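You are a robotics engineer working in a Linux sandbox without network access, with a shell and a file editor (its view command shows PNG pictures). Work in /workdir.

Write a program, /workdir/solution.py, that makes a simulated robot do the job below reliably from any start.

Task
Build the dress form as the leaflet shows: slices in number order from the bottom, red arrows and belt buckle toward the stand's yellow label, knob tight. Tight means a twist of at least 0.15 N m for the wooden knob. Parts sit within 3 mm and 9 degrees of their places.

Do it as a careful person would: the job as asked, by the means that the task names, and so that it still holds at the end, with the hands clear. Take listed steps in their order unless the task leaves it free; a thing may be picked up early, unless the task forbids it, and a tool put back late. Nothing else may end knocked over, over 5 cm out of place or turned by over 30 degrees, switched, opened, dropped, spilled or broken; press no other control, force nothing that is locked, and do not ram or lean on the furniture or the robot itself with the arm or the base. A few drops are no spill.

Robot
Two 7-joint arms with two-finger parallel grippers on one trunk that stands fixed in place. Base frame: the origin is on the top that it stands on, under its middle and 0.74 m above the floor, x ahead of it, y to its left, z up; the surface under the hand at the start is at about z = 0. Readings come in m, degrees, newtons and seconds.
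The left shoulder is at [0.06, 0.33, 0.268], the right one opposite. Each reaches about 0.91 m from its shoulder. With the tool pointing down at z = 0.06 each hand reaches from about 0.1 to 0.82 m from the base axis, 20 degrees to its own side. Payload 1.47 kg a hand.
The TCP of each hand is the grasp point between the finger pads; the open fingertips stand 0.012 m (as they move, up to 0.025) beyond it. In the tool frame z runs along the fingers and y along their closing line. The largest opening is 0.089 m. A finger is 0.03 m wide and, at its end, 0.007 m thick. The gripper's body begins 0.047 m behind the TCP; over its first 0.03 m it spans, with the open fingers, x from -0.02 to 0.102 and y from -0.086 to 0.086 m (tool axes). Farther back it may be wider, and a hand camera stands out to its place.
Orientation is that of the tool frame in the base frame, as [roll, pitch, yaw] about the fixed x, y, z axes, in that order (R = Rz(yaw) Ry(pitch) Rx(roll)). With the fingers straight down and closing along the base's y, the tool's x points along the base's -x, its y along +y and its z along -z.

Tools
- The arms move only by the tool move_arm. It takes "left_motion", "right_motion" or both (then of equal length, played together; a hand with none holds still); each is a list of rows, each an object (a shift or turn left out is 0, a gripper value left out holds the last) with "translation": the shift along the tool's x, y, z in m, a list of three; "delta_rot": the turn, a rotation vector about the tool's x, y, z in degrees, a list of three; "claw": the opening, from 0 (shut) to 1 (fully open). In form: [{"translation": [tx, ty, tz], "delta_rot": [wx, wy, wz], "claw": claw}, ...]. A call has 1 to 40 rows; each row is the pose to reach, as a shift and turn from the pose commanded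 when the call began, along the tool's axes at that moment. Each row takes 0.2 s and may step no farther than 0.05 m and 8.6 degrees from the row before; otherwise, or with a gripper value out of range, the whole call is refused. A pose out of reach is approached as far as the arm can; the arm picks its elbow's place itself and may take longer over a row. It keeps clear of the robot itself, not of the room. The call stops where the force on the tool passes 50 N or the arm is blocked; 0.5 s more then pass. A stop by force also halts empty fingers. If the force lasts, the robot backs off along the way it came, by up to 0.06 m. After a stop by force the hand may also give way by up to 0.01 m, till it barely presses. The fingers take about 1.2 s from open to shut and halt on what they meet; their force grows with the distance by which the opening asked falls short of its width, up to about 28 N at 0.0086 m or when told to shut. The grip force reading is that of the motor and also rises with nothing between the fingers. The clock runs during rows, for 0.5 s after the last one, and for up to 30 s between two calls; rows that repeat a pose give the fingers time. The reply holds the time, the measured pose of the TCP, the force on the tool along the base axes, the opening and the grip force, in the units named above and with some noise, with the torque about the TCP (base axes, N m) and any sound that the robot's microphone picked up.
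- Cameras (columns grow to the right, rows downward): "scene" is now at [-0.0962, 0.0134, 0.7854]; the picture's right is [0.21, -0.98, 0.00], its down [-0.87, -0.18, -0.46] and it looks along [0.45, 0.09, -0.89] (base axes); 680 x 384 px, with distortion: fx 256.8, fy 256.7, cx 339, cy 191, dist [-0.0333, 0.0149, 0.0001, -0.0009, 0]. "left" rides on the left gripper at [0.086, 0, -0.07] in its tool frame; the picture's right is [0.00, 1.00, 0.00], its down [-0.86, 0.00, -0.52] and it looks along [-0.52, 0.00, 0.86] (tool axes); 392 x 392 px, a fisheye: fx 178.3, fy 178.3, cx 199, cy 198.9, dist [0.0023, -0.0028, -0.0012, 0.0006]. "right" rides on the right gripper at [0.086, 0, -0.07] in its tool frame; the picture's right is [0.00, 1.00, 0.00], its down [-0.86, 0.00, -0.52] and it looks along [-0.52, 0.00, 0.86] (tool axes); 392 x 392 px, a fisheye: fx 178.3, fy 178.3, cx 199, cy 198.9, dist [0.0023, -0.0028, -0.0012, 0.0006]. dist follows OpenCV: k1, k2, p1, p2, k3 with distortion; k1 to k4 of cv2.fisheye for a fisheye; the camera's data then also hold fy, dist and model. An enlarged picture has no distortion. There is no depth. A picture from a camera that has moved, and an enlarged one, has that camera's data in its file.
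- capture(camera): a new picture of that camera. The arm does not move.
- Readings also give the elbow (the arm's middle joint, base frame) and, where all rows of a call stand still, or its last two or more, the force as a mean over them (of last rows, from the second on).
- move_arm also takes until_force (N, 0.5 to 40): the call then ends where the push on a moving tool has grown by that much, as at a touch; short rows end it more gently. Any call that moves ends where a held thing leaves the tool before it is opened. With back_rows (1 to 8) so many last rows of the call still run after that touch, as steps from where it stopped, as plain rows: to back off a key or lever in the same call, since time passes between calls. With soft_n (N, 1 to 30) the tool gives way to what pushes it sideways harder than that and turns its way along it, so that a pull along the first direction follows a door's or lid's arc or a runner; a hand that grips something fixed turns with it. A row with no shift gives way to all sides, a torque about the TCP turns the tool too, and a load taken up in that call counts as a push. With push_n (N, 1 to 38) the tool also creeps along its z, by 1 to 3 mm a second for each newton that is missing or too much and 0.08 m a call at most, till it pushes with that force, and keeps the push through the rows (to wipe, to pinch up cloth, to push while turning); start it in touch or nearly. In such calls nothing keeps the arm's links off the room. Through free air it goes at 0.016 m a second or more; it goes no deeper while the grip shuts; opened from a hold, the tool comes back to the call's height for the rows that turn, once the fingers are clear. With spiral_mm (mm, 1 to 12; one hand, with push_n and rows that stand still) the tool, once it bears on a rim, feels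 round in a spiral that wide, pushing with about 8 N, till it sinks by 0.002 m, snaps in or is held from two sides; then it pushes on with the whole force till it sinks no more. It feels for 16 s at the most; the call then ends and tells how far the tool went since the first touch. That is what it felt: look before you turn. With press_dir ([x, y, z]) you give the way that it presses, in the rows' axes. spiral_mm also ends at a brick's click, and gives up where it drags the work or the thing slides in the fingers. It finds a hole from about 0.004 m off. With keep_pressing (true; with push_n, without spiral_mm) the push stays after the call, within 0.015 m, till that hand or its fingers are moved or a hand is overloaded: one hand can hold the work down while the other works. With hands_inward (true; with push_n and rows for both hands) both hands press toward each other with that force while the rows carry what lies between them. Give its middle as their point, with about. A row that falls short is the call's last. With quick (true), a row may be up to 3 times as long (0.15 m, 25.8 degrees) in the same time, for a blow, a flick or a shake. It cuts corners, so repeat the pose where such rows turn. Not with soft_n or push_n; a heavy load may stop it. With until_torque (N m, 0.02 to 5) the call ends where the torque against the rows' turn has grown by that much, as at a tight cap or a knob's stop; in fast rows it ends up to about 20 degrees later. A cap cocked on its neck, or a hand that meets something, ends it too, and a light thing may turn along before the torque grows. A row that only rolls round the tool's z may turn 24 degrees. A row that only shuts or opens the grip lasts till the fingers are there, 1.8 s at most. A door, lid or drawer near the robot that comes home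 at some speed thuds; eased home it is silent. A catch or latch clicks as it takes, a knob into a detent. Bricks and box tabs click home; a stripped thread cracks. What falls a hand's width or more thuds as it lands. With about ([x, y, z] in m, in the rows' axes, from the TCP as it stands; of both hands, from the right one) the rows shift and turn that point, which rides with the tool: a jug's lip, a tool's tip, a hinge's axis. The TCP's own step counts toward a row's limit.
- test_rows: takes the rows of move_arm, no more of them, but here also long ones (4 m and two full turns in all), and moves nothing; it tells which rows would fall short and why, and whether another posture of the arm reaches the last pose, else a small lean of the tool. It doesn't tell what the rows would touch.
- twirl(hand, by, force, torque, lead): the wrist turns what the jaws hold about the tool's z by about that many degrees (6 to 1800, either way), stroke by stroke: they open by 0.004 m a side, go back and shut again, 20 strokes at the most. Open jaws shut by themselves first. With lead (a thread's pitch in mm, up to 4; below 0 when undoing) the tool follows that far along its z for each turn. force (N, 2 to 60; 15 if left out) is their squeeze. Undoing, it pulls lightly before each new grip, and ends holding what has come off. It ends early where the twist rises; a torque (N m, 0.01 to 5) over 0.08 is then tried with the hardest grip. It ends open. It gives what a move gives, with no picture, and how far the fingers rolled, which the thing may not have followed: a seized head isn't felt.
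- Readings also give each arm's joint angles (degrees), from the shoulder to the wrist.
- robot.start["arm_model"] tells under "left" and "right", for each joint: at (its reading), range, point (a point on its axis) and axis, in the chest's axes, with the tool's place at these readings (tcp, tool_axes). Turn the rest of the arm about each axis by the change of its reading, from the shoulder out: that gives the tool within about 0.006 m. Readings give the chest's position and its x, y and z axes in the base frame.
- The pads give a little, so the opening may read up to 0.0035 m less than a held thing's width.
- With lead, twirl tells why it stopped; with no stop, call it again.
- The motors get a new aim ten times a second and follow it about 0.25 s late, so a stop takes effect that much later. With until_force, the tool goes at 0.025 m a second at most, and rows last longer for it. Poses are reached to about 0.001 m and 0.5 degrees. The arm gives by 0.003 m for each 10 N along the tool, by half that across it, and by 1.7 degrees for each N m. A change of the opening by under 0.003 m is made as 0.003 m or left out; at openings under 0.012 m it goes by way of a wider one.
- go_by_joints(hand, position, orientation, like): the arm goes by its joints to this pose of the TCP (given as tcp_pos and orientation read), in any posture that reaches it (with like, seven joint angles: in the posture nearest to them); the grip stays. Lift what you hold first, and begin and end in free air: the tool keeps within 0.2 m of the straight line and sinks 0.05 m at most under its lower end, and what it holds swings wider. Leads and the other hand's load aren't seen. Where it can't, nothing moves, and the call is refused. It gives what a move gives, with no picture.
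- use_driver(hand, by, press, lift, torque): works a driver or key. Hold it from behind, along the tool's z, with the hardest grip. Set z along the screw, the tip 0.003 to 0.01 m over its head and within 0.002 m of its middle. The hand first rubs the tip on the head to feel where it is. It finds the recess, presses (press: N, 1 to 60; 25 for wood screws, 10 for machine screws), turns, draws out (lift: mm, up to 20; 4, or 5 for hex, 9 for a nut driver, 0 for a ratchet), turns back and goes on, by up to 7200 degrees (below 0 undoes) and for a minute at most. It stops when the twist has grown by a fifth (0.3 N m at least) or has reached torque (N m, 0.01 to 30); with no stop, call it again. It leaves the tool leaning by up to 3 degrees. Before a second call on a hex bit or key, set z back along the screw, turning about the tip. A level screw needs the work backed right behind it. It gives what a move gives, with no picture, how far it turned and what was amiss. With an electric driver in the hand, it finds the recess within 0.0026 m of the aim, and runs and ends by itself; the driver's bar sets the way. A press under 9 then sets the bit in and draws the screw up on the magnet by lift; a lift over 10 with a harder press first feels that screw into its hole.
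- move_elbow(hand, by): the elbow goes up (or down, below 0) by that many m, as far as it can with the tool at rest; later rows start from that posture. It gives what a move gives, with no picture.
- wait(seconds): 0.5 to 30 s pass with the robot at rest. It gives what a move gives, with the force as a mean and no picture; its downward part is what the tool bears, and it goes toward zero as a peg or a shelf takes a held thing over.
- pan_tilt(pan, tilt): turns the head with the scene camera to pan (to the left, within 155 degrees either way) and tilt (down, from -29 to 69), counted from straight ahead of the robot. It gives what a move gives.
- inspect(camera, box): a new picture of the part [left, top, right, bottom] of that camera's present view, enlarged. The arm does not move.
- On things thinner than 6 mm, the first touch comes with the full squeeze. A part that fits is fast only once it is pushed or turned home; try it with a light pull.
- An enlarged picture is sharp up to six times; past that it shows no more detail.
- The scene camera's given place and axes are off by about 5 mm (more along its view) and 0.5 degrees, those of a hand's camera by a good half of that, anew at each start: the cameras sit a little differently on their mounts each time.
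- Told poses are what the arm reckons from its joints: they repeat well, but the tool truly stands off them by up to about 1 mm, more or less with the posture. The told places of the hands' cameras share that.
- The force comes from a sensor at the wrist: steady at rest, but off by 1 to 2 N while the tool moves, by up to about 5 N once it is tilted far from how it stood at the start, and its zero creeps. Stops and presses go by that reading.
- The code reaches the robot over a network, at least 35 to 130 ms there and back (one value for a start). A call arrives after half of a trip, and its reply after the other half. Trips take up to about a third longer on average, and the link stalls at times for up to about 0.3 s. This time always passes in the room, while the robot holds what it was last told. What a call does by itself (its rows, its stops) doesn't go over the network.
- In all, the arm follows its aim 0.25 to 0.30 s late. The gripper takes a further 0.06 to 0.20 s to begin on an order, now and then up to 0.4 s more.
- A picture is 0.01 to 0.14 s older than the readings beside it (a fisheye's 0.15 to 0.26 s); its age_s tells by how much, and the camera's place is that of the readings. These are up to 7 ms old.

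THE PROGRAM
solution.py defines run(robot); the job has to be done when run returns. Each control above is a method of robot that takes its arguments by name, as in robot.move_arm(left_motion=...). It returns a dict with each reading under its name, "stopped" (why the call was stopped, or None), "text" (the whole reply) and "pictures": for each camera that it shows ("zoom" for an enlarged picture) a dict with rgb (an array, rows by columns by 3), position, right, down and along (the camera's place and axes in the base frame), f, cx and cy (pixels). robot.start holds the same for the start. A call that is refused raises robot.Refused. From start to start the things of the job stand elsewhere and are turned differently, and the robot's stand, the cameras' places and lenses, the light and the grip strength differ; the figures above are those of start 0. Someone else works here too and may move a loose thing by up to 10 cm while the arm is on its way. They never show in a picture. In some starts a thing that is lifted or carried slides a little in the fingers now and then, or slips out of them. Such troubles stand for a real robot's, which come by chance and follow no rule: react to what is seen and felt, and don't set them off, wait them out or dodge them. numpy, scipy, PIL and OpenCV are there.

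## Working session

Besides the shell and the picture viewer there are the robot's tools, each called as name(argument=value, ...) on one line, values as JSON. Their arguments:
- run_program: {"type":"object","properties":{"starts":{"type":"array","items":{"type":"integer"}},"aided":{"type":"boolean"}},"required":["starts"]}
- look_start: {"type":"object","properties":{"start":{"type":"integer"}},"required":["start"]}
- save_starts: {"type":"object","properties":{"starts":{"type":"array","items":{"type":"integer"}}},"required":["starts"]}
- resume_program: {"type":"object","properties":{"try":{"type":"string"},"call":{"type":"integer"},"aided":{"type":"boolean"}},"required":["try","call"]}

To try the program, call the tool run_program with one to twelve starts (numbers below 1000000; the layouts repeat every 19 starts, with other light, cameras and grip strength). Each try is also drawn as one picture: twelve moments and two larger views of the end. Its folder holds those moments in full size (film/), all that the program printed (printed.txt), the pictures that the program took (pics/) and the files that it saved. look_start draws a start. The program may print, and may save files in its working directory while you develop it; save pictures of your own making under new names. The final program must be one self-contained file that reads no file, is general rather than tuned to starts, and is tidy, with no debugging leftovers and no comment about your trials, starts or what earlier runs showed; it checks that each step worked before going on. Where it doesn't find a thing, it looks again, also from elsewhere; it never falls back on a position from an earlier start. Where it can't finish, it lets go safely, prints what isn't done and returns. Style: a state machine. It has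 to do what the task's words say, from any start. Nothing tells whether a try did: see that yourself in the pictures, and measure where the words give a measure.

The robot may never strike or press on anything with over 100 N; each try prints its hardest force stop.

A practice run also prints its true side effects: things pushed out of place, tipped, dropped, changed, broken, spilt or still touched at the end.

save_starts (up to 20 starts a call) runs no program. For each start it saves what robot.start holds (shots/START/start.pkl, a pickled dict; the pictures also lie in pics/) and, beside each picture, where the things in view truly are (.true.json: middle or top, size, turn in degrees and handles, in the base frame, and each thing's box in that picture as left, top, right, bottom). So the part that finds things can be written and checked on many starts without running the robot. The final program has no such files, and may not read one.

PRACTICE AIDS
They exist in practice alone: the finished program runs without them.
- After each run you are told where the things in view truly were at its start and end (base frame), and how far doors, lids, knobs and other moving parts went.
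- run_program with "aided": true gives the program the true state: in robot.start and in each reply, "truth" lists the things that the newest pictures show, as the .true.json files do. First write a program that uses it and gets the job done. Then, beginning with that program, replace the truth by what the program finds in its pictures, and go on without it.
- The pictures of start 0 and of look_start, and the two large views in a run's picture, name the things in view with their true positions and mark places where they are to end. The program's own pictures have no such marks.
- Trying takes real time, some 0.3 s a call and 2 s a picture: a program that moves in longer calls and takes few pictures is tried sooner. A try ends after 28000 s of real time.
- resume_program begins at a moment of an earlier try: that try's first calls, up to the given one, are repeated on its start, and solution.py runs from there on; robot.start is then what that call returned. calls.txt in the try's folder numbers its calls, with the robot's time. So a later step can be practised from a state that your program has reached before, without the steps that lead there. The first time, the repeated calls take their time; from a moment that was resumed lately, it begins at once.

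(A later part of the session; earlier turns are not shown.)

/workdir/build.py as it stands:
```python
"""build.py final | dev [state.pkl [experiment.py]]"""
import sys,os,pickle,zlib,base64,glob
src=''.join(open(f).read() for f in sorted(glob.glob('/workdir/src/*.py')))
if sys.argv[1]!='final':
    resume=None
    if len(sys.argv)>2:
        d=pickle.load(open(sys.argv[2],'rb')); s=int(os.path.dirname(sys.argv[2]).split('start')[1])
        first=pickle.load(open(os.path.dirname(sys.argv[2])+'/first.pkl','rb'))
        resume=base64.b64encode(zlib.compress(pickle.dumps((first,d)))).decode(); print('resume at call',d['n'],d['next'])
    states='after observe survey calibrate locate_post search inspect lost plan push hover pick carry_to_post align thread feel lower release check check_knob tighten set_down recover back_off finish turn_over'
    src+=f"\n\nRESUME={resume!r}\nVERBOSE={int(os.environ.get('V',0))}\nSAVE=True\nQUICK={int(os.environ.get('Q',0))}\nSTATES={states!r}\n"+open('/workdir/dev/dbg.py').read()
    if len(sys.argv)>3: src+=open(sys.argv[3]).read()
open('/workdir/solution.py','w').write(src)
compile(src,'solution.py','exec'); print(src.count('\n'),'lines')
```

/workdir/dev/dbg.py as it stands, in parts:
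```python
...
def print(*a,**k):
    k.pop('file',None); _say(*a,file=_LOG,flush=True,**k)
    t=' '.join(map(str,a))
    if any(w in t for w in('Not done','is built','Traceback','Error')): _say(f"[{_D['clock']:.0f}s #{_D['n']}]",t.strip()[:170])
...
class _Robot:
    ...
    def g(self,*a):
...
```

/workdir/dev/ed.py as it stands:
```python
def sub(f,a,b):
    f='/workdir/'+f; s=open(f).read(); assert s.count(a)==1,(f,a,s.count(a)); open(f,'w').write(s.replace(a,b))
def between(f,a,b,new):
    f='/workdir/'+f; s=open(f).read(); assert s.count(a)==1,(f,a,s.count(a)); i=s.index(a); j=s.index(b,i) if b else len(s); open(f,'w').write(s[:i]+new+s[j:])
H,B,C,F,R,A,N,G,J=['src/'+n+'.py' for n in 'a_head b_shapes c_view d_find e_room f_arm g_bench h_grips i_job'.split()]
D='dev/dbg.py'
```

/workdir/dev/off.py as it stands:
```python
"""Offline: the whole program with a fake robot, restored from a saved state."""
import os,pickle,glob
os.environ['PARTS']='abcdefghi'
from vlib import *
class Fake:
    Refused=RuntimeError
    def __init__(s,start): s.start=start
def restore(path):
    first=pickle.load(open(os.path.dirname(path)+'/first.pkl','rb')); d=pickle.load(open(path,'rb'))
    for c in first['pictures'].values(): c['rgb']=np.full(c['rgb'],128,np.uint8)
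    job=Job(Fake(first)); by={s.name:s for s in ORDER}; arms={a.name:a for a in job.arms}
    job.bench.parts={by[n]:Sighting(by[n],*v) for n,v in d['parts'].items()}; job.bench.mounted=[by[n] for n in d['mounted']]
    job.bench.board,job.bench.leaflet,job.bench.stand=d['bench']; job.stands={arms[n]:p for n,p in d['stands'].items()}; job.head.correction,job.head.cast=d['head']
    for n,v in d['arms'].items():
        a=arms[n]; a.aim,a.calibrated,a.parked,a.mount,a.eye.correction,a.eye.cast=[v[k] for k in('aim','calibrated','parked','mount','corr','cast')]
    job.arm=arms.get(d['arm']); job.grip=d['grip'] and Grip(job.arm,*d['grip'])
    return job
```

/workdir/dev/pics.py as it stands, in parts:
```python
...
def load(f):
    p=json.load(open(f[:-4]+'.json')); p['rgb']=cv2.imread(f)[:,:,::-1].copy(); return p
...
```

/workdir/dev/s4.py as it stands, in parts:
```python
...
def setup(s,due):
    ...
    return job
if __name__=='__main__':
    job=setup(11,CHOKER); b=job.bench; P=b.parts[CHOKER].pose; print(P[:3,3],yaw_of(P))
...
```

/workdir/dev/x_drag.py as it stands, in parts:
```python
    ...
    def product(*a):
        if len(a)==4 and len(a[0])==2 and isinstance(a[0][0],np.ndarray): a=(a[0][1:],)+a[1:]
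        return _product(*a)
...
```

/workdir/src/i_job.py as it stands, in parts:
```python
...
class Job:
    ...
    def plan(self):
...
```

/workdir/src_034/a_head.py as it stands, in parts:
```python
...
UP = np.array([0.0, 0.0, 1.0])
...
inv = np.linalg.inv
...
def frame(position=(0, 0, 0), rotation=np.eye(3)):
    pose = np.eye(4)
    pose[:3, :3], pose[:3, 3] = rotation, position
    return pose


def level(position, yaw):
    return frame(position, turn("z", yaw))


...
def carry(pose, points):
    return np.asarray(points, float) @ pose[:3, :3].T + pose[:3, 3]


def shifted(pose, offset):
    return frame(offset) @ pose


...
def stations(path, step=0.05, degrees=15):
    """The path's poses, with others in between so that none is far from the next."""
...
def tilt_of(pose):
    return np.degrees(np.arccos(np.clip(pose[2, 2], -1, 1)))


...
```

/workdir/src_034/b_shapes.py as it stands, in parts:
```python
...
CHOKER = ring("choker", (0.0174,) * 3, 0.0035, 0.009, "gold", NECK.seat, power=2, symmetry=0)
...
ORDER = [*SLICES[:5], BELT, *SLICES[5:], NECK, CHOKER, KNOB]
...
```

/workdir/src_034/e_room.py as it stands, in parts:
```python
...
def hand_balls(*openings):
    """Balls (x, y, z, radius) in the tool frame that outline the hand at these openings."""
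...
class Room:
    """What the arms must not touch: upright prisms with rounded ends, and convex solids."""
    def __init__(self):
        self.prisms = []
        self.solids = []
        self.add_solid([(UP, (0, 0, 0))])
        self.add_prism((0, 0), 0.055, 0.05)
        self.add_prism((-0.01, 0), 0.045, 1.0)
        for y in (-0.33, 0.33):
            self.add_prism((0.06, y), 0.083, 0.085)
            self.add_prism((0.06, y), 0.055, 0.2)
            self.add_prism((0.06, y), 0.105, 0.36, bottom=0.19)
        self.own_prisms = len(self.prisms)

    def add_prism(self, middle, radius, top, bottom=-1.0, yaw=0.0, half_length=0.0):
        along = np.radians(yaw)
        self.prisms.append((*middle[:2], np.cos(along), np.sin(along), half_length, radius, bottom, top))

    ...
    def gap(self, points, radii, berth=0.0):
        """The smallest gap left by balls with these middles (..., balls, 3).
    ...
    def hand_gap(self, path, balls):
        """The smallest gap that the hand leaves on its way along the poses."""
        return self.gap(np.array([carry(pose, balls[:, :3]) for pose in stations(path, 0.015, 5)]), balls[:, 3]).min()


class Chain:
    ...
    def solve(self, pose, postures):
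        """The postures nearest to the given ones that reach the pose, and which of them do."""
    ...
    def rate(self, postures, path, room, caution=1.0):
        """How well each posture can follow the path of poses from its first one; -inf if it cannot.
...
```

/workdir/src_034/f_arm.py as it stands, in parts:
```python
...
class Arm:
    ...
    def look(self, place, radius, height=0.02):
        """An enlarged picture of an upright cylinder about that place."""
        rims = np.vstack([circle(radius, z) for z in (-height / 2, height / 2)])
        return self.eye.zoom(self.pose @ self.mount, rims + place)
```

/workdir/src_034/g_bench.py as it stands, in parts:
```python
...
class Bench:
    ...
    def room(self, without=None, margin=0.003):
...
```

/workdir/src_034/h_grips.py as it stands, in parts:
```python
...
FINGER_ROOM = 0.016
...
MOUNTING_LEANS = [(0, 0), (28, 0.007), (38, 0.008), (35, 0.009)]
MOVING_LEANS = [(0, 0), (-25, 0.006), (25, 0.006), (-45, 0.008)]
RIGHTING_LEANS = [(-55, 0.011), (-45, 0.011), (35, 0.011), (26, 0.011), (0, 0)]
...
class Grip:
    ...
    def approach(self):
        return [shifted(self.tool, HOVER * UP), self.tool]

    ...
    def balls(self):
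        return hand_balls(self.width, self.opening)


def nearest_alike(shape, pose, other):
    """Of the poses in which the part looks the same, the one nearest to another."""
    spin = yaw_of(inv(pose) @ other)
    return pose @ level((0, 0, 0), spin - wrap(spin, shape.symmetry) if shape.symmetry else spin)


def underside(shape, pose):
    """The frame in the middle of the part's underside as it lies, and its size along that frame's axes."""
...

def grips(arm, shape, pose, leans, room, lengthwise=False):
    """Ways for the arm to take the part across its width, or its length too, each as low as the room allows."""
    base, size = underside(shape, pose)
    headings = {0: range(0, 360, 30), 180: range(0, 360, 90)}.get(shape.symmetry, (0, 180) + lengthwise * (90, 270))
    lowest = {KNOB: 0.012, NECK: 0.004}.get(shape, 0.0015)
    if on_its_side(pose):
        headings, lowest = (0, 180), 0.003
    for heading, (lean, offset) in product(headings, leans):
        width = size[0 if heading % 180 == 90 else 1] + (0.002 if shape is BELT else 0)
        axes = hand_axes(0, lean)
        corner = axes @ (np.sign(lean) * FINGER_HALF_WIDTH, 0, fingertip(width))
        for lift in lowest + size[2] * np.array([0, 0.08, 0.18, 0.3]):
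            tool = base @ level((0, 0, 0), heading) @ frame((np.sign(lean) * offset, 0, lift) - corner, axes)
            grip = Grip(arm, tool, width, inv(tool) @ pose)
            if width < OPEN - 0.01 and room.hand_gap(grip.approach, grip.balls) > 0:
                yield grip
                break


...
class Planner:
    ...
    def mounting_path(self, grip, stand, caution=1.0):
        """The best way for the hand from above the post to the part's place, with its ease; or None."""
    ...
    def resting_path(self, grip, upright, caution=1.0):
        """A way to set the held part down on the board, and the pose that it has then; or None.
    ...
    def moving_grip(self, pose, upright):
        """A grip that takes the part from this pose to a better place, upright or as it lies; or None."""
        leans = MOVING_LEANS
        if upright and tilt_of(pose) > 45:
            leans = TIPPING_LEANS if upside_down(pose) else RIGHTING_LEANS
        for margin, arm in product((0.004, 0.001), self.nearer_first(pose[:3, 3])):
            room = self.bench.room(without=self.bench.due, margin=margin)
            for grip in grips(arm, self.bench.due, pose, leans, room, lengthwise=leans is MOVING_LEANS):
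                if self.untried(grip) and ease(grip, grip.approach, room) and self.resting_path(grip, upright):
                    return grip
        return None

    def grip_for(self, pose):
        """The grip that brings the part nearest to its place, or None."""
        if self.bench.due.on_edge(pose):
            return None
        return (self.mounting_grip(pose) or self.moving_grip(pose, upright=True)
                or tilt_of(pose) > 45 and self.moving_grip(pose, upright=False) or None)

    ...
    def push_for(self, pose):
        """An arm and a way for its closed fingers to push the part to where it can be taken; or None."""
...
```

View /workdir/view/a.png

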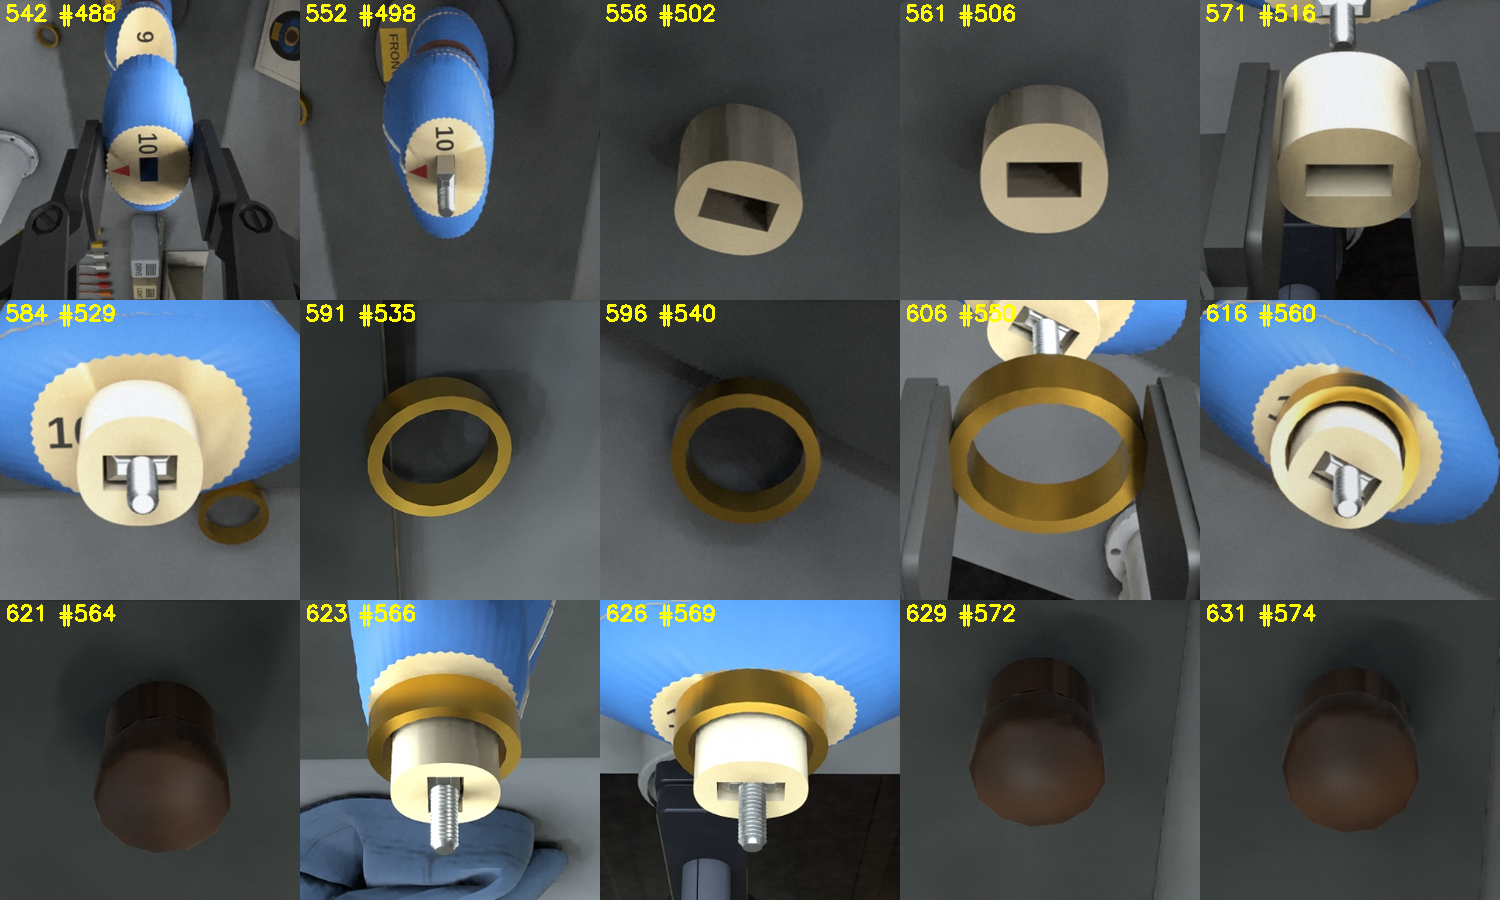

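```bash
cd /workdir; python - <<'E'
import sys; sys.path.insert(0,'dev')
from ed import *
sub(G,"MOVING_LEANS = [(0, 0), (-25, 0.006), (25, 0.006), (-45, 0.008)]","MOVING_LEANS = [(0, 0), (-25, 0.006), (25, 0.006), (-45, 0.008), (45, 0.008), (55, 0.01)]")
sub(G,'''def grips(arm, shape, pose, leans, room, lengthwise=False):
    """Ways for the arm to take the part across its width, or its length too, each as low as the room allows."""
    base, size = underside(shape, pose)
    headings = {0: range(0, 360, 30), 180: range(0, 360, 90)}.get(shape.symmetry, (0, 180) + lengthwise * (90, 270))
''','''def grips(arm, shape, pose, leans, room, any_way=False):
    """Ways for the arm to take the part across its width, or in any way, each as low as the room allows."""
    base, size = underside(shape, pose)
    spacing = {0: 10 if any_way else 30, 180: 90}.get(shape.symmetry, 90 if any_way else 180)
    headings = sorted(range(0, 360, spacing), key=lambda heading: heading % 180)
''')
sub(G,"lengthwise=leans is MOVING_LEANS","any_way=leans is MOVING_LEANS")
E
cat > dev/p5.py <<'E'
"""Monte Carlo of the planner over layouts, with noise and the hover's second look."""
from s4 import *
from multiprocessing import Pool
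def jig(P,sh,rng,s):
    c=carry(P,sh.middle)
    yaw=rng.uniform(0,360) if sh.symmetry==0 and tilt_of(P)<45 else rng.normal(0,1)
    return frame(c+np.append(rng.normal(0,s,2),rng.uniform(0,0.001)))@level((0,0,0),yaw)@frame(-c)@P
def one(a):
    s,seed=a; rng=np.random.default_rng(seed*100+s); job=setup(s,ORDER[0]); b=job.bench; pl=job.planner; out=[]; t0=time.time()
    true={sh:v.pose for sh,v in b.parts.items()}
    for sh in b.parts: b.parts[sh].pose=jig(true[sh],sh,rng,0.002)
    for shape in ORDER:
        txt=''; pl.shunned=[]; ok=False
        for stage in range(6):
            p=b.parts[shape].pose; g=pl.grip_for(p)
            if not g:
                pl.shunned=[]; w=pl.push_for(p)
                if not w: txt+='!'; b.parts[shape].pose=jig(true[shape],shape,rng,0.0007); continue
                txt+='P'; true[shape]=shifted(true[shape],0.9*(w[1][2]-w[1][1])[:3,3]); b.parts[shape].pose=jig(true[shape],shape,rng,0.0007); continue
            for a in job.arms: a.parked=a is not g.arm
            g.arm.aim=g.tool; pl.shunned.append((g.arm,g.tool)); room=b.room(without=shape,margin=0.001)
            ways=g.arm.plan(g.approach,room) or g.arm.plan(g.approach,room,0.3)
            post,_=g.arm.chain.solve(g.approach[0],ways[0][1][None]); above=g.approach[0]
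            b.parts[shape].pose=jig(true[shape],shape,rng,0.0007); q=nearest_alike(shape,b.parts[shape].pose,p); g.tool=q@inv(g.held)
            if room.hand_gap(g.approach,g.balls)<=-0.0015: pl.shunned.pop(); txt+='g'; continue
            if not np.isfinite(g.arm.chain.rate(post,[above]+g.approach,room,0.3)[0]): txt+='f'; continue
            pl.shunned.pop()
            if pl.mounting_path(g,b.stand,0.3): ok=True; break
            w=pl.resting_path(g,True) or pl.resting_path(g,True,0.3) or pl.resting_path(g,False)
            if not w: txt+='X'; break
            true[shape]=w[1]; b.parts[shape].pose=w[1]; txt+=f'>{round(180-tilt_of(g.tool))}'
        if txt or not ok: out.append(shape.name.replace('slice ','')+':'+txt+('' if ok else ' FAIL'))
        del b.parts[shape]; b.mounted.append(shape)
    return f"{s}/{seed} {round(time.time()-t0)}s "+'  '.join(out)
if __name__=='__main__':
    seeds=range(*map(int,sys.argv[1].split(':'))); layouts=list(map(int,sys.argv[2:])) or range(19)
    with Pool(2) as p:
        for line in p.imap(one,[(s,k) for s in layouts for k in seeds]): print(line,flush=True)
E
cd dev; export OMP_NUM_THREADS=1 OPENBLAS_NUM_THREADS=1; time python p5.py 0:8 11; time python p5.py 0:3
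```

```text
11/0 5s 
11/1 36s choker:!
11/2 6s 
11/3 37s choker:!
11/4 6s 
11/5 4s 
11/6 7s choker:g
11/7 38s choker:!
0/0 8s 5:>25
0/1 8s 5:>25
0/2 8s 5:>25
1/0 6s 
1/1 5s 
1/2 7s 6:>0
2/0 9s belt:>0  8:>0
2/1 9s belt:>0  8:>0
2/2 9s belt:>0  8:>0
3/0 7s 6:>0
3/1 8s 6:>0
3/2 8s 6:>0
4/0 7s 6:>0
4/1 7s 6:>0
4/2 6s 6:>0
5/0 5s 
5/1 5s 
5/2 5s 
6/0 8s 5:>0
6/1 8s 5:>0
6/2 7s 5:>0
7/0 6s belt:>0  8:g
7/1 7s belt:g>0
7/2 6s belt:>0
8/0 5s 
8/1 5s 
8/2 4s 
9/0 5s 
9/1 4s 
9/2 4s 
10/0 12s 1:>0  6:>0
10/1 12s 1:>0  6:>0
10/2 13s 1:>0  6:>0
11/0 4s 
11/1 34s choker:!
11/2 6s 
12/0 5s 
12/1 5s 
12/2 5s 
13/0 5s 4:>0
13/1 5s 4:>0
13/2 5s 4:>0
14/0 5s 6:>0
14/1 4s 
14/2 4s 
15/0 6s 5:>0  7:>0
15/1 6s 5:>0  7:>0
15/2 6s 5:>0  7:>0
16/0 5s 
16/1 4s 
16/2 4s 
17/0 5s 
17/1 5s 
17/2 5s 
18/0 7s 5:>45
18/1 7s 5:>45
18/2 7s 5:>45
real	1m27.514s
user	2m21.205s
sys	0m0.257s

real	3m20.258s
user	6m31.410s
sys	0m1.100s
```

```bash
cd /workdir/dev; python - <<'E'
from off import *
out=pickle.load(open('/workdir/runs/035_start13/probe.pkl','rb'))
w=CHOKER.size[0]; balls=hand_balls(w+FINGER_ROOM)
pts=np.array([[carry(P,balls[:,:3]) for P in stations([shifted(T,0.08*UP),T],0.015,5)] for p,h,lean,T,post,t in out])
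ok=np.array([t.startswith('every') for *_,t in out]); res=[]
for cx,hl,r,top in product(np.arange(0.05,0.0661,0.002),np.arange(0,0.031,0.003),np.arange(0.06,0.088,0.002),(0.085,)):
    room=Room(); room.solids=[]; room.prisms=[]; room.add_prism((cx,-0.33),r,top,half_length=hl); room.own_prisms=1
    g=room.gap(pts,balls[:,3]).min(1)
    res.append((3*((g>0)&~ok).sum()+((g<=0)&ok).sum(),((g>0)&~ok).sum(),round(cx,3),round(hl,3),round(r,3),round(g[~ok].max(),4),round(g[ok].min(),4)))
for r in sorted(res)[:10]: print(r)
E
```

```text
(np.int64(1), np.int64(0), np.float64(0.052), np.float64(0.024), np.float64(0.068), np.float64(-0.0), np.float64(-0.0007))
(np.int64(1), np.int64(0), np.float64(0.054), np.float64(0.024), np.float64(0.068), np.float64(-0.0001), np.float64(-0.0007))
(np.int64(1), np.int64(0), np.float64(0.056), np.float64(0.021), np.float64(0.068), np.float64(-0.0001), np.float64(-0.0007))
(np.int64(2), np.int64(0), np.float64(0.05), np.float64(0.027), np.float64(0.068), np.float64(-0.0001), np.float64(-0.0026))
(np.int64(2), np.int64(0), np.float64(0.052), np.float64(0.027), np.float64(0.068), np.float64(-0.0002), np.float64(-0.0015))
(np.int64(2), np.int64(0), np.float64(0.054), np.float64(0.021), np.float64(0.07), np.float64(-0.0014), np.float64(-0.0027))
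(np.int64(2), np.int64(0), np.float64(0.056), np.float64(0.018), np.float64(0.07), np.float64(-0.0005), np.float64(-0.0027))
(np.int64(2), np.int64(0), np.float64(0.056), np.float64(0.024), np.float64(0.068), np.float64(-0.0002), np.float64(-0.0007))
(np.int64(2), np.int64(0), np.float64(0.058), np.float64(0.018), np.float64(0.07), np.float64(-0.0007), np.float64(-0.0027))
(np.int64(3), np.int64(0), np.float64(0.05), np.float64(0.024), np.float64(0.07), np.float64(-0.0005), np.float64(-0.0029))
```

```bash
cd /workdir; python - <<'E'
import sys; sys.path.insert(0,'dev')
from ed import *
sub(R,"self.add_prism((0.06, y), 0.083, 0.085)","self.add_prism((0.054, y), 0.071, 0.085, half_length=0.021)")
E
cd dev; export OMP_NUM_THREADS=1 OPENBLAS_NUM_THREADS=1; time python p5.py 0:16 11 | tr '\n' ';'; time python p5.py 3:7 | grep -E '[!PXfg]|FAIL'
```

```text
11/0 4s ;11/1 4s ;11/2 4s ;11/3 5s ;11/4 4s ;11/5 4s ;11/6 4s ;11/7 4s ;11/8 4s ;11/9 4s ;11/10 4s ;11/11 4s ;11/12 4s ;11/13 4s ;11/14 5s choker:g;11/15 4s ;0/6 7s 3:f  5:>25
7/3 5s knob:g
7/4 6s belt:g>0
7/6 6s belt:>0  8:g
8/6 5s choker:g
real	0m35.370s
user	1m9.440s
sys	0m0.343s

real	3m42.867s
user	7m20.578s
sys	0m1.202s
```

```bash
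cd /workdir; cat src/c_view.py src/d_find.py; python build.py final; python -m pyflakes solution.py 2>&1 | head; awk 'length>120' solution.py | wc -l; diff final_034.py solution.py
```

```text
# ---------------------------------------------------------------------------------- pictures

MOUNT_SPREAD = (0.003, 0.003, 0.005, 0.006, 0.006, 0.006)
LYING_LOOSE = (0.01, 0.01, 0.004, 0.15, 0.15, 0.3)
LYING_FLAT = (0.01, 0.01, 1e-5, 1e-4, 1e-4, 0.3)
LYING_LEVEL = (0.01, 0.01, 0.002, 1e-4, 1e-4, 0.3)
FREE_TO_ROLL = (0.005, 0.005, 0.005, 0.05, 0.3, 0.05)
IN_THE_FINGERS = (0.0015, 0.0015, 0.0015, 0.04, 0.06, 0.03)
ON_THE_THREAD = (0.001, 0.001, 0.004, 0.01, 0.01, 0.01)
ON_THE_POST = (0.002, 0.002, 0.002, 0.01, 0.01, 0.1)


class View:
    """An enlarged picture, which is free of distortion, as maps of the tones that mark the parts."""

    def __init__(self, picture, eye):
        self.told, self.eye = camera_pose(picture), eye
        self.focal, self.centre = picture["f"], np.array([picture["cx"], picture["cy"]])
        red, green, blue = cv2.split(cv2.GaussianBlur(picture["rgb"] / eye.cast, (0, 0), 0.8).astype(np.float32))
        self.height, self.width = red.shape
        wood, light = (red + green - 2 * blue) / 200, (red + green) / 300
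        self.tones = {"wood": wood, "hollow": -wood, "colour": abs(wood), "light": light, "dark": -light,
                      "brown": 2 * np.log((red + 10) / (green + 10)), "gold": np.log((green + 10) / (blue + 10))}

    @property
    def pose(self):
        return self.told @ self.eye.correction

    def project(self, points, pose=None):
        seen = carry(inv(self.pose if pose is None else pose), points)
        return self.focal * seen[..., :2] / np.maximum(seen[..., 2:], 0.01) + self.centre

    def on_plane(self, pixels, plane):
        """Where the pixels' rays meet the xy plane of a pose, in that pose's frame."""
        camera = inv(plane) @ self.pose
        rays = np.insert((np.asarray(pixels) - self.centre) / self.focal, 2, 1, axis=-1) @ camera[:3, :3].T
        return camera[:3, 3] - rays * camera[2, 3] / rays[..., 2:]

    def holds(self, pixels, margin=0):
        return ((pixels >= margin) & (pixels <= np.array([self.width, self.height]) - 1 - margin)).all(-1)

    def sample(self, tone, pixels):
        return ndimage.map_coordinates(self.tones[tone], [pixels[..., 1], pixels[..., 0]], order=1, mode="nearest")

    def pixel_size(self, position):
        return carry(inv(self.pose), position)[2] / self.focal

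    def edges(self, points, pose, tone, reach):
        """Searches across a convex outline for its edge.

        Gives points of the outline in the part's frame, the outline's normals in the picture, the
        pixels at which the tone falls most, and by how much it does.
        """
        pixels = self.project(carry(pose, points))
        hull = cv2.convexHull(pixels.astype(np.float32), returnPoints=False)[:, 0]
        first, second = hull, np.roll(hull, -1)
        sides = pixels[second] - pixels[first]
        lengths = np.maximum(norm(sides, axis=1), 1e-6)
        count = 72 if len(points) > 8 else 28
        along = (np.arange(count) + 0.5) * lengths.sum() / count
        side = np.searchsorted(np.cumsum(lengths), along)
        share = ((np.cumsum(lengths)[side] - along) / lengths[side])[:, None]
        spots = share * points[first[side]] + (1 - share) * points[second[side]]
        normals = (sides / lengths[:, None])[side] @ np.array([[0, -1], [1, 0]])
        reach = max(2.5, reach / self.pixel_size(pose[:3, 3]))
        blur = max(0.7, 0.0003 / self.pixel_size(pose[:3, 3]))
        steps = np.arange(-reach - 3 * blur, reach + 3 * blur, 0.5)
        origins = self.project(carry(pose, spots))
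        profiles = self.sample(tone, origins[:, None] + steps[:, None] * normals[:, None])
        falls = -ndimage.gaussian_filter1d(profiles, 2 * blur, order=1) * 8 * blur
        best = np.where(abs(steps) <= reach, falls * (1 - 0.3 * (steps / reach) ** 2), -np.inf).argmax(1)
        before, peak, after = (falls[np.arange(count), best + k] for k in (-1, 0, 1))
        bend = np.minimum(before + after - 2 * peak, -1e-9)
        found = origins + (steps[best] + np.clip(0.25 * (before - after) / bend, -0.5, 0.5))[:, None] * normals
        return spots, normals, found, np.where(self.holds(found, 2), peak, 0)


def outline_misses(outlines, views, pose, reach):
    """Finds the outlines' edges near this pose; gives a function for how far other poses miss them."""
    found = [(view, *view.edges(points, pose, tone, reach)) for view in views for points, tone in outlines]
    weights = np.concatenate([fall > max(0.04, 0.3 * np.percentile(fall, 75)) for *_, fall in found])

    def misses(other, correction=np.eye(4)):
        return np.concatenate([((view.project(carry(other, spots), view.pose @ correction) - pixels) * normals).sum(1)
                               * view.pixel_size(pose[:3, 3]) for view, spots, normals, pixels, _ in found])

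    return misses, weights


def refine(shape, views, pose, spread, reaches=(0.004, 0.002, 0.001), eye=None):
    """Fits the shape's pose to its edges; gives the pose and the share of the edges that agree.

    `spread` tells how far each of the six coordinates may be off (m, radians). With `eye`, that
    camera's place on its mount is fitted too.
    """
    spread = np.array([*spread, *(MOUNT_SPREAD if eye else ())])
    start, mount, total = pose, eye.correction if eye else None, np.zeros(len(spread))
    middle, outlines = frame(shape.middle), shape.showing(pose)

    def moved(change):
        return start @ middle @ twist(change[:6] * spread[:6]) @ inv(middle)

    for reach in reaches:
        misses, weights = outline_misses(outlines, views, pose, reach)

        def residuals(change):
            correction = inv(eye.correction) @ mount @ twist(change[6:] * spread[6:]) if eye else np.eye(4)
            return misses(moved(change), correction)

        for _ in range(3):
            miss = residuals(total)
            slopes = np.transpose([(residuals(total + 0.01 * unit) - miss) / 0.01 for unit in np.eye(len(total))])
            trust = weights / (1 + (3 * miss / reach) ** 2) ** 2 / (0.0005 + 0.2 * reach) ** 2
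            total -= np.linalg.solve(slopes.T * trust @ slopes + np.eye(len(total)), slopes.T * trust @ miss + total)
        pose = moved(total)
        if eye:
            eye.correction = mount @ twist(total[6:] * spread[6:])
    misses, weights = outline_misses(outlines, views, pose, 0.002)
    tolerance = max(0.0005, views[0].pixel_size(pose[:3, 3]))
    return pose, np.mean(weights & (abs(misses(pose)) < tolerance))


# ---------------------------------------------------------------------------------- finding things

def glyph(number):
    """The number as it is printed on a slice, in pixels of 0.5 mm."""
    sheet = np.zeros((200, 300), np.uint8)
    cv2.putText(sheet, str(number), (30, 150), cv2.FONT_HERSHEY_SIMPLEX, 5, 255, 18 if number < 10 else 20)
    x, y, width, height = cv2.boundingRect(sheet)
    size = {1: (10, 23), 10: (22, 15)}.get(number, (16, 23))
    small = cv2.resize(sheet[y:y + height, x:x + width], size, interpolation=cv2.INTER_AREA)
    pads = [((whole - part) // 2, (whole - part + 1) // 2) for whole, part in zip((27, 24), small.shape)]
    return cv2.GaussianBlur(np.pad(small, pads).astype(np.float32), (0, 0), 1)


GLYPHS = {number: glyph(number) for number in TOPS}
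LEANING = (0, -35, 35)
SURE_SCORES = {STAND: 0.3, KNOB: 0.42, BELT: 0.45, NECK: 0.72}


def number_match(view, shape, pose):
    """How well the print beside the slot matches the slice's number, up to 1."""
    x, y = np.meshgrid(np.arange(-14.5, 15) * 0.0005, np.arange(16, -17, -1) * 0.0005)
    spots = np.dstack([x - shape.outlines[0][0][:, 0].max() / 2 - 0.003, y, np.full(x.shape, SLICE_HEIGHT)])
    patch = view.sample("dark", view.project(carry(pose, spots)))
    patch[spots[..., 0] > -0.0085] = np.percentile(patch, 25)
    return cv2.matchTemplate(patch, GLYPHS[shape.number], cv2.TM_CCOEFF_NORMED).max()


def buckle_gold(views, pose):
    """How golden the belt is where its buckle should be."""
    spots = carry(pose, list(product((-0.003, 0, 0.003), (-0.0255, -0.0265), (0.004, 0.007, 0.01))))
    return max(np.percentile(view.sample("gold", view.project(spots)), 80) for view in views)


def patches(view, mask, z):
    """For each patch of the mask: its outline, its middle pixel, and its size and yaw at height z."""
    mask = cv2.morphologyEx(mask.astype(np.uint8), cv2.MORPH_OPEN, np.ones((2, 2), np.uint8))
    mask = cv2.morphologyEx(mask, cv2.MORPH_CLOSE, np.ones((3, 3), np.uint8))
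    for contour in cv2.findContours(mask, cv2.RETR_EXTERNAL, cv2.CHAIN_APPROX_NONE)[0]:
        hull = cv2.convexHull(contour)[:, 0]
        if len(hull) < 4 or not view.holds(hull, 1).all():
            continue
        points = view.on_plane(hull, frame((0, 0, z)))[:, :2]
        moments = cv2.moments(1000 * points.astype(np.float32))
        if 200 < moments["m00"] < 8000:
            yaw = np.degrees(np.arctan2(2 * moments["mu11"], moments["mu20"] - moments["mu02"])) / 2
            middle = np.array([moments["m10"], moments["m01"]]) / moments["m00"] / 1000
            yield hull, view.project((*middle, z)), np.ptp(points @ turn("z", yaw)[:2, :2], axis=0), yaw


def laid(shape, rotation):
    """The pose in which the part, turned like this, touches the plane z = 0 with its middle over the origin."""
    body = shape.body @ rotation.T
    return frame(-np.append((rotation @ shape.middle)[:2], body[:, 2].min()), rotation)


def resting(shape, view, pixel, yaw, roll=0, share=0.5):
    """The shape with a pose in which it lies on the table, and shows at the pixel with this share of its height."""
    pose = level(0.004 * UP, yaw) @ laid(shape, turn("x", roll))
    mark = carry(pose, shape.middle * (1, 1, 2 * share))
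    return shape, shifted(pose, view.on_plane(pixel, frame(mark)))


def guesses(view, due):
    """For each patch of a part's colour, the shapes and rough poses that might explain it.

    The part that is due may have fallen out of the fingers, and onto another side.
    """
    wood, brown, gold = (view.tones[tone] for tone in ("wood", "brown", "gold"))
    red = (brown > 1.0) & (wood > 0.15)
    tan = (gold > 0.1) & (gold < 0.55) & (brown > -0.25) & (wood > 0.16)
    golden = (gold > 0.55) & (brown < 0.8)
    dark_brown = (brown > 0.42) & (gold < 0.55) & (wood < 0.7)
    for hull, middle, (length, width), yaw in patches(view, tan | red, 0.022):
        inside = cv2.fillConvexPoly(np.zeros(red.shape, np.uint8), hull, 1) > 0
        arrow = np.argwhere(red & inside)[:, ::-1]
        if len(arrow) >= 4 and 0.04 < length < 0.11:
            tail, tip = view.on_plane((middle, np.median(arrow, axis=0)), frame((0, 0, 0.022)))
            facing = np.degrees(np.arctan2(tip[0] - tail[0], tail[1] - tip[1]))
            yield [resting(shape, view, middle, facing, roll, 1) for shape in SLICES
                   if 0.75 < 2 * TOPS[shape.number][0] / length < 1.3 for roll in (LEANING if shape is due else [0])]
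        elif len(arrow) < 4 and length < 0.055 and width > 0.017:
            top = np.argwhere(inside & (wood > 0.8 * np.percentile(wood[inside], 90))).mean(0)[::-1]
            yield [resting(NECK, view, top, heading, share=1) for heading in range(0, 180, 45)] + [
                resting(NECK, view, middle, heading, 90) for heading in range(0, 180, 30) if due is NECK]
        elif len(arrow) < 4 and due.number and 0.75 < 2 * BOTTOMS[due.number][0] / length < 1.3:
            yield [resting(due, view, middle, yaw + way, 180 + roll, 0) for way in (0, 180) for roll in LEANING]
    for _, middle, (length, width), yaw in patches(view, golden, 0.014):
        if 0.028 < length < 0.06:
            label = view.on_plane(middle, frame((0, 0, BOARD_HEIGHT + LABEL[0, 2]))) + BOARD_HEIGHT * UP
            yield [resting(CHOKER, view, middle, 0)] + [
                (STAND, level(label, heading) @ frame(LABEL.mean(0) * (0, -1, 0)))
                for heading in (yaw, yaw + 180) if width < 0.03]
    for _, middle, (length, width), yaw in patches(view, dark_brown, 0.014):
        if 0.055 < length < 0.095 and width > 0.035:
            yield [resting(BELT, view, middle, yaw + heading) for heading in (0, -25, 25)]
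        elif 0.02 < length < 0.06 and width > 0.018:
            yield [resting(KNOB, view, middle, 0)] + [resting(KNOB, view, middle, heading, 85)
                                                      for heading in range(0, 360, 45)]
    if due not in (NECK, KNOB):
        rim = dark_brown if due is BELT else golden if due is CHOKER else view.tones["colour"] > 0.16
        for _, middle, (length, _), _ in patches(view, rim, due.size[1] / 2):
            if 0.8 < length / due.size[0] < 1.6:
                yield [resting(due, view, middle, heading, 90) for heading in range(0, 180, 30)]


@dataclass
class Sighting:
    shape: Shape
    pose: np.ndarray
    score: float

    @property
    def place(self):
        return carry(self.pose, self.shape.middle)

    @property
    def fallen(self):
        return self.shape is not KNOB and tilt_of(self.pose) > 45

    @property
    def sure(self):
        return self.score > (0.52 if self.fallen else SURE_SCORES.get(self.shape, 0.58))

    @property
    def rank(self):
        """What decides between two sightings of one part. A fallen part has no print to be known by."""
        return self.sure and not self.fallen, self.score


def fit(shape, views, pose):
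    """The sighting of a part that rests near this pose. A slice scores by its number too."""
    spread = LYING_FLAT if shape is STAND else FREE_TO_ROLL if shape is KNOB or on_its_side(pose) else LYING_LOOSE
    seen = Sighting(shape, *refine(shape, views, pose, spread, (0.007, 0.004, 0.002, 0.001)))
    if seen.fallen:
        seen.score *= 0.75
    elif shape.number:
        seen.score = min(1, seen.score / 0.8) * max(number_match(view, shape, seen.pose) for view in views)
    elif shape is BELT:
        seen.pose = max((seen.pose, seen.pose @ level((0, 0, 0), 180)), key=lambda way: buckle_gold(views, way))
    return seen


def find_parts(view, due):
    sightings = [max((fit(shape, [view], pose) for shape, pose in options), key=lambda sighting: sighting.score)
                 for options in guesses(view, due) if options]
    return [sighting for sighting in sightings if sighting.sure]


def perches(shape):
    """How the part may sit on the stand, each with its spread: in its place, caught on an edge, or hanging askew."""
    yield frame(shape.seat * UP), ON_THE_POST
    yield frame(entry_height(shape) * UP), ON_THE_POST
    for bearing in range(0, 360, 90) if shape in GOES_ROUND else ():
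        way = turn("z", bearing)[:, 0]
        hanging = twist([*(entry_height(shape) * UP + 0.007 * way), *np.radians(30 * np.cross(UP, way))])
        yield hanging @ frame(-shape.middle), LYING_LOOSE


def find_sheet(view, shape, xs, ys):
    """The pose of a large oblong that faces the robot, by the contrast along its near and side edges."""
    (corners, tone), = shape.outlines
    corners = np.unique(corners, axis=0)[[0, 1, 3, 2]]
    edge = np.vstack([np.linspace(a, b, 20, endpoint=False) for a, b in zip(corners, np.roll(corners, -1, 0))])
    rim = 0.012 * (edge - shape.middle) / shape.size.max() * 2
    places = np.array([(x, y, 0) for x in xs for y in ys])
    inner, outer = (view.sample(tone, view.project(places[:, None] + (edge + side * rim) @ turn("z", -90).T))
                    for side in (-1, 1))
    near = edge[:, 1] < corners[:, 1].max()
    best = places[np.clip(inner - outer, -0.05, 0.05)[:, near].sum(1).argmax()]
    return refine(shape, [view], level(best, -90), (0.01, 0.01, 1e-5, 1e-4, 1e-4, 0.03), (0.015, 0.008))[0]


1779 lines
python3.13: No module named pyflakes
0
560c560
<             self.add_prism((0.06, y), 0.083, 0.085)
---
>             self.add_prism((0.054, y), 0.071, 0.085, half_length=0.021)
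1043c1043
< MOVING_LEANS = [(0, 0), (-25, 0.006), (25, 0.006), (-45, 0.008)]
---
> MOVING_LEANS = [(0, 0), (-25, 0.006), (25, 0.006), (-45, 0.008), (45, 0.008), (55, 0.01)]
1088,1089c1088,1089
< def grips(arm, shape, pose, leans, room, lengthwise=False):
<     """Ways for the arm to take the part across its width, or its length too, each as low as the room allows."""
---
> def grips(arm, shape, pose, leans, room, any_way=False):
>     """Ways for the arm to take the part across its width, or in any way, each as low as the room allows."""
1091c1091,1092
<     headings = {0: range(0, 360, 30), 180: range(0, 360, 90)}.get(shape.symmetry, (0, 180) + lengthwise * (90, 270))
---
>     spacing = {0: 10 if any_way else 30, 180: 90}.get(shape.symmetry, 90 if any_way else 180)
>     headings = sorted(range(0, 360, spacing), key=lambda heading: heading % 180)
1199c1200
<             for grip in grips(arm, self.bench.due, pose, leans, room, lengthwise=leans is MOVING_LEANS):
---
>             for grip in grips(arm, self.bench.due, pose, leans, room, any_way=leans is MOVING_LEANS):
```

```bash
cd /workdir; cp solution.py final_036.py; cp -r src src_036; md5sum solution.py
```

```text
8d785fc20e8511719af8af7dd2ed0127  solution.py
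```

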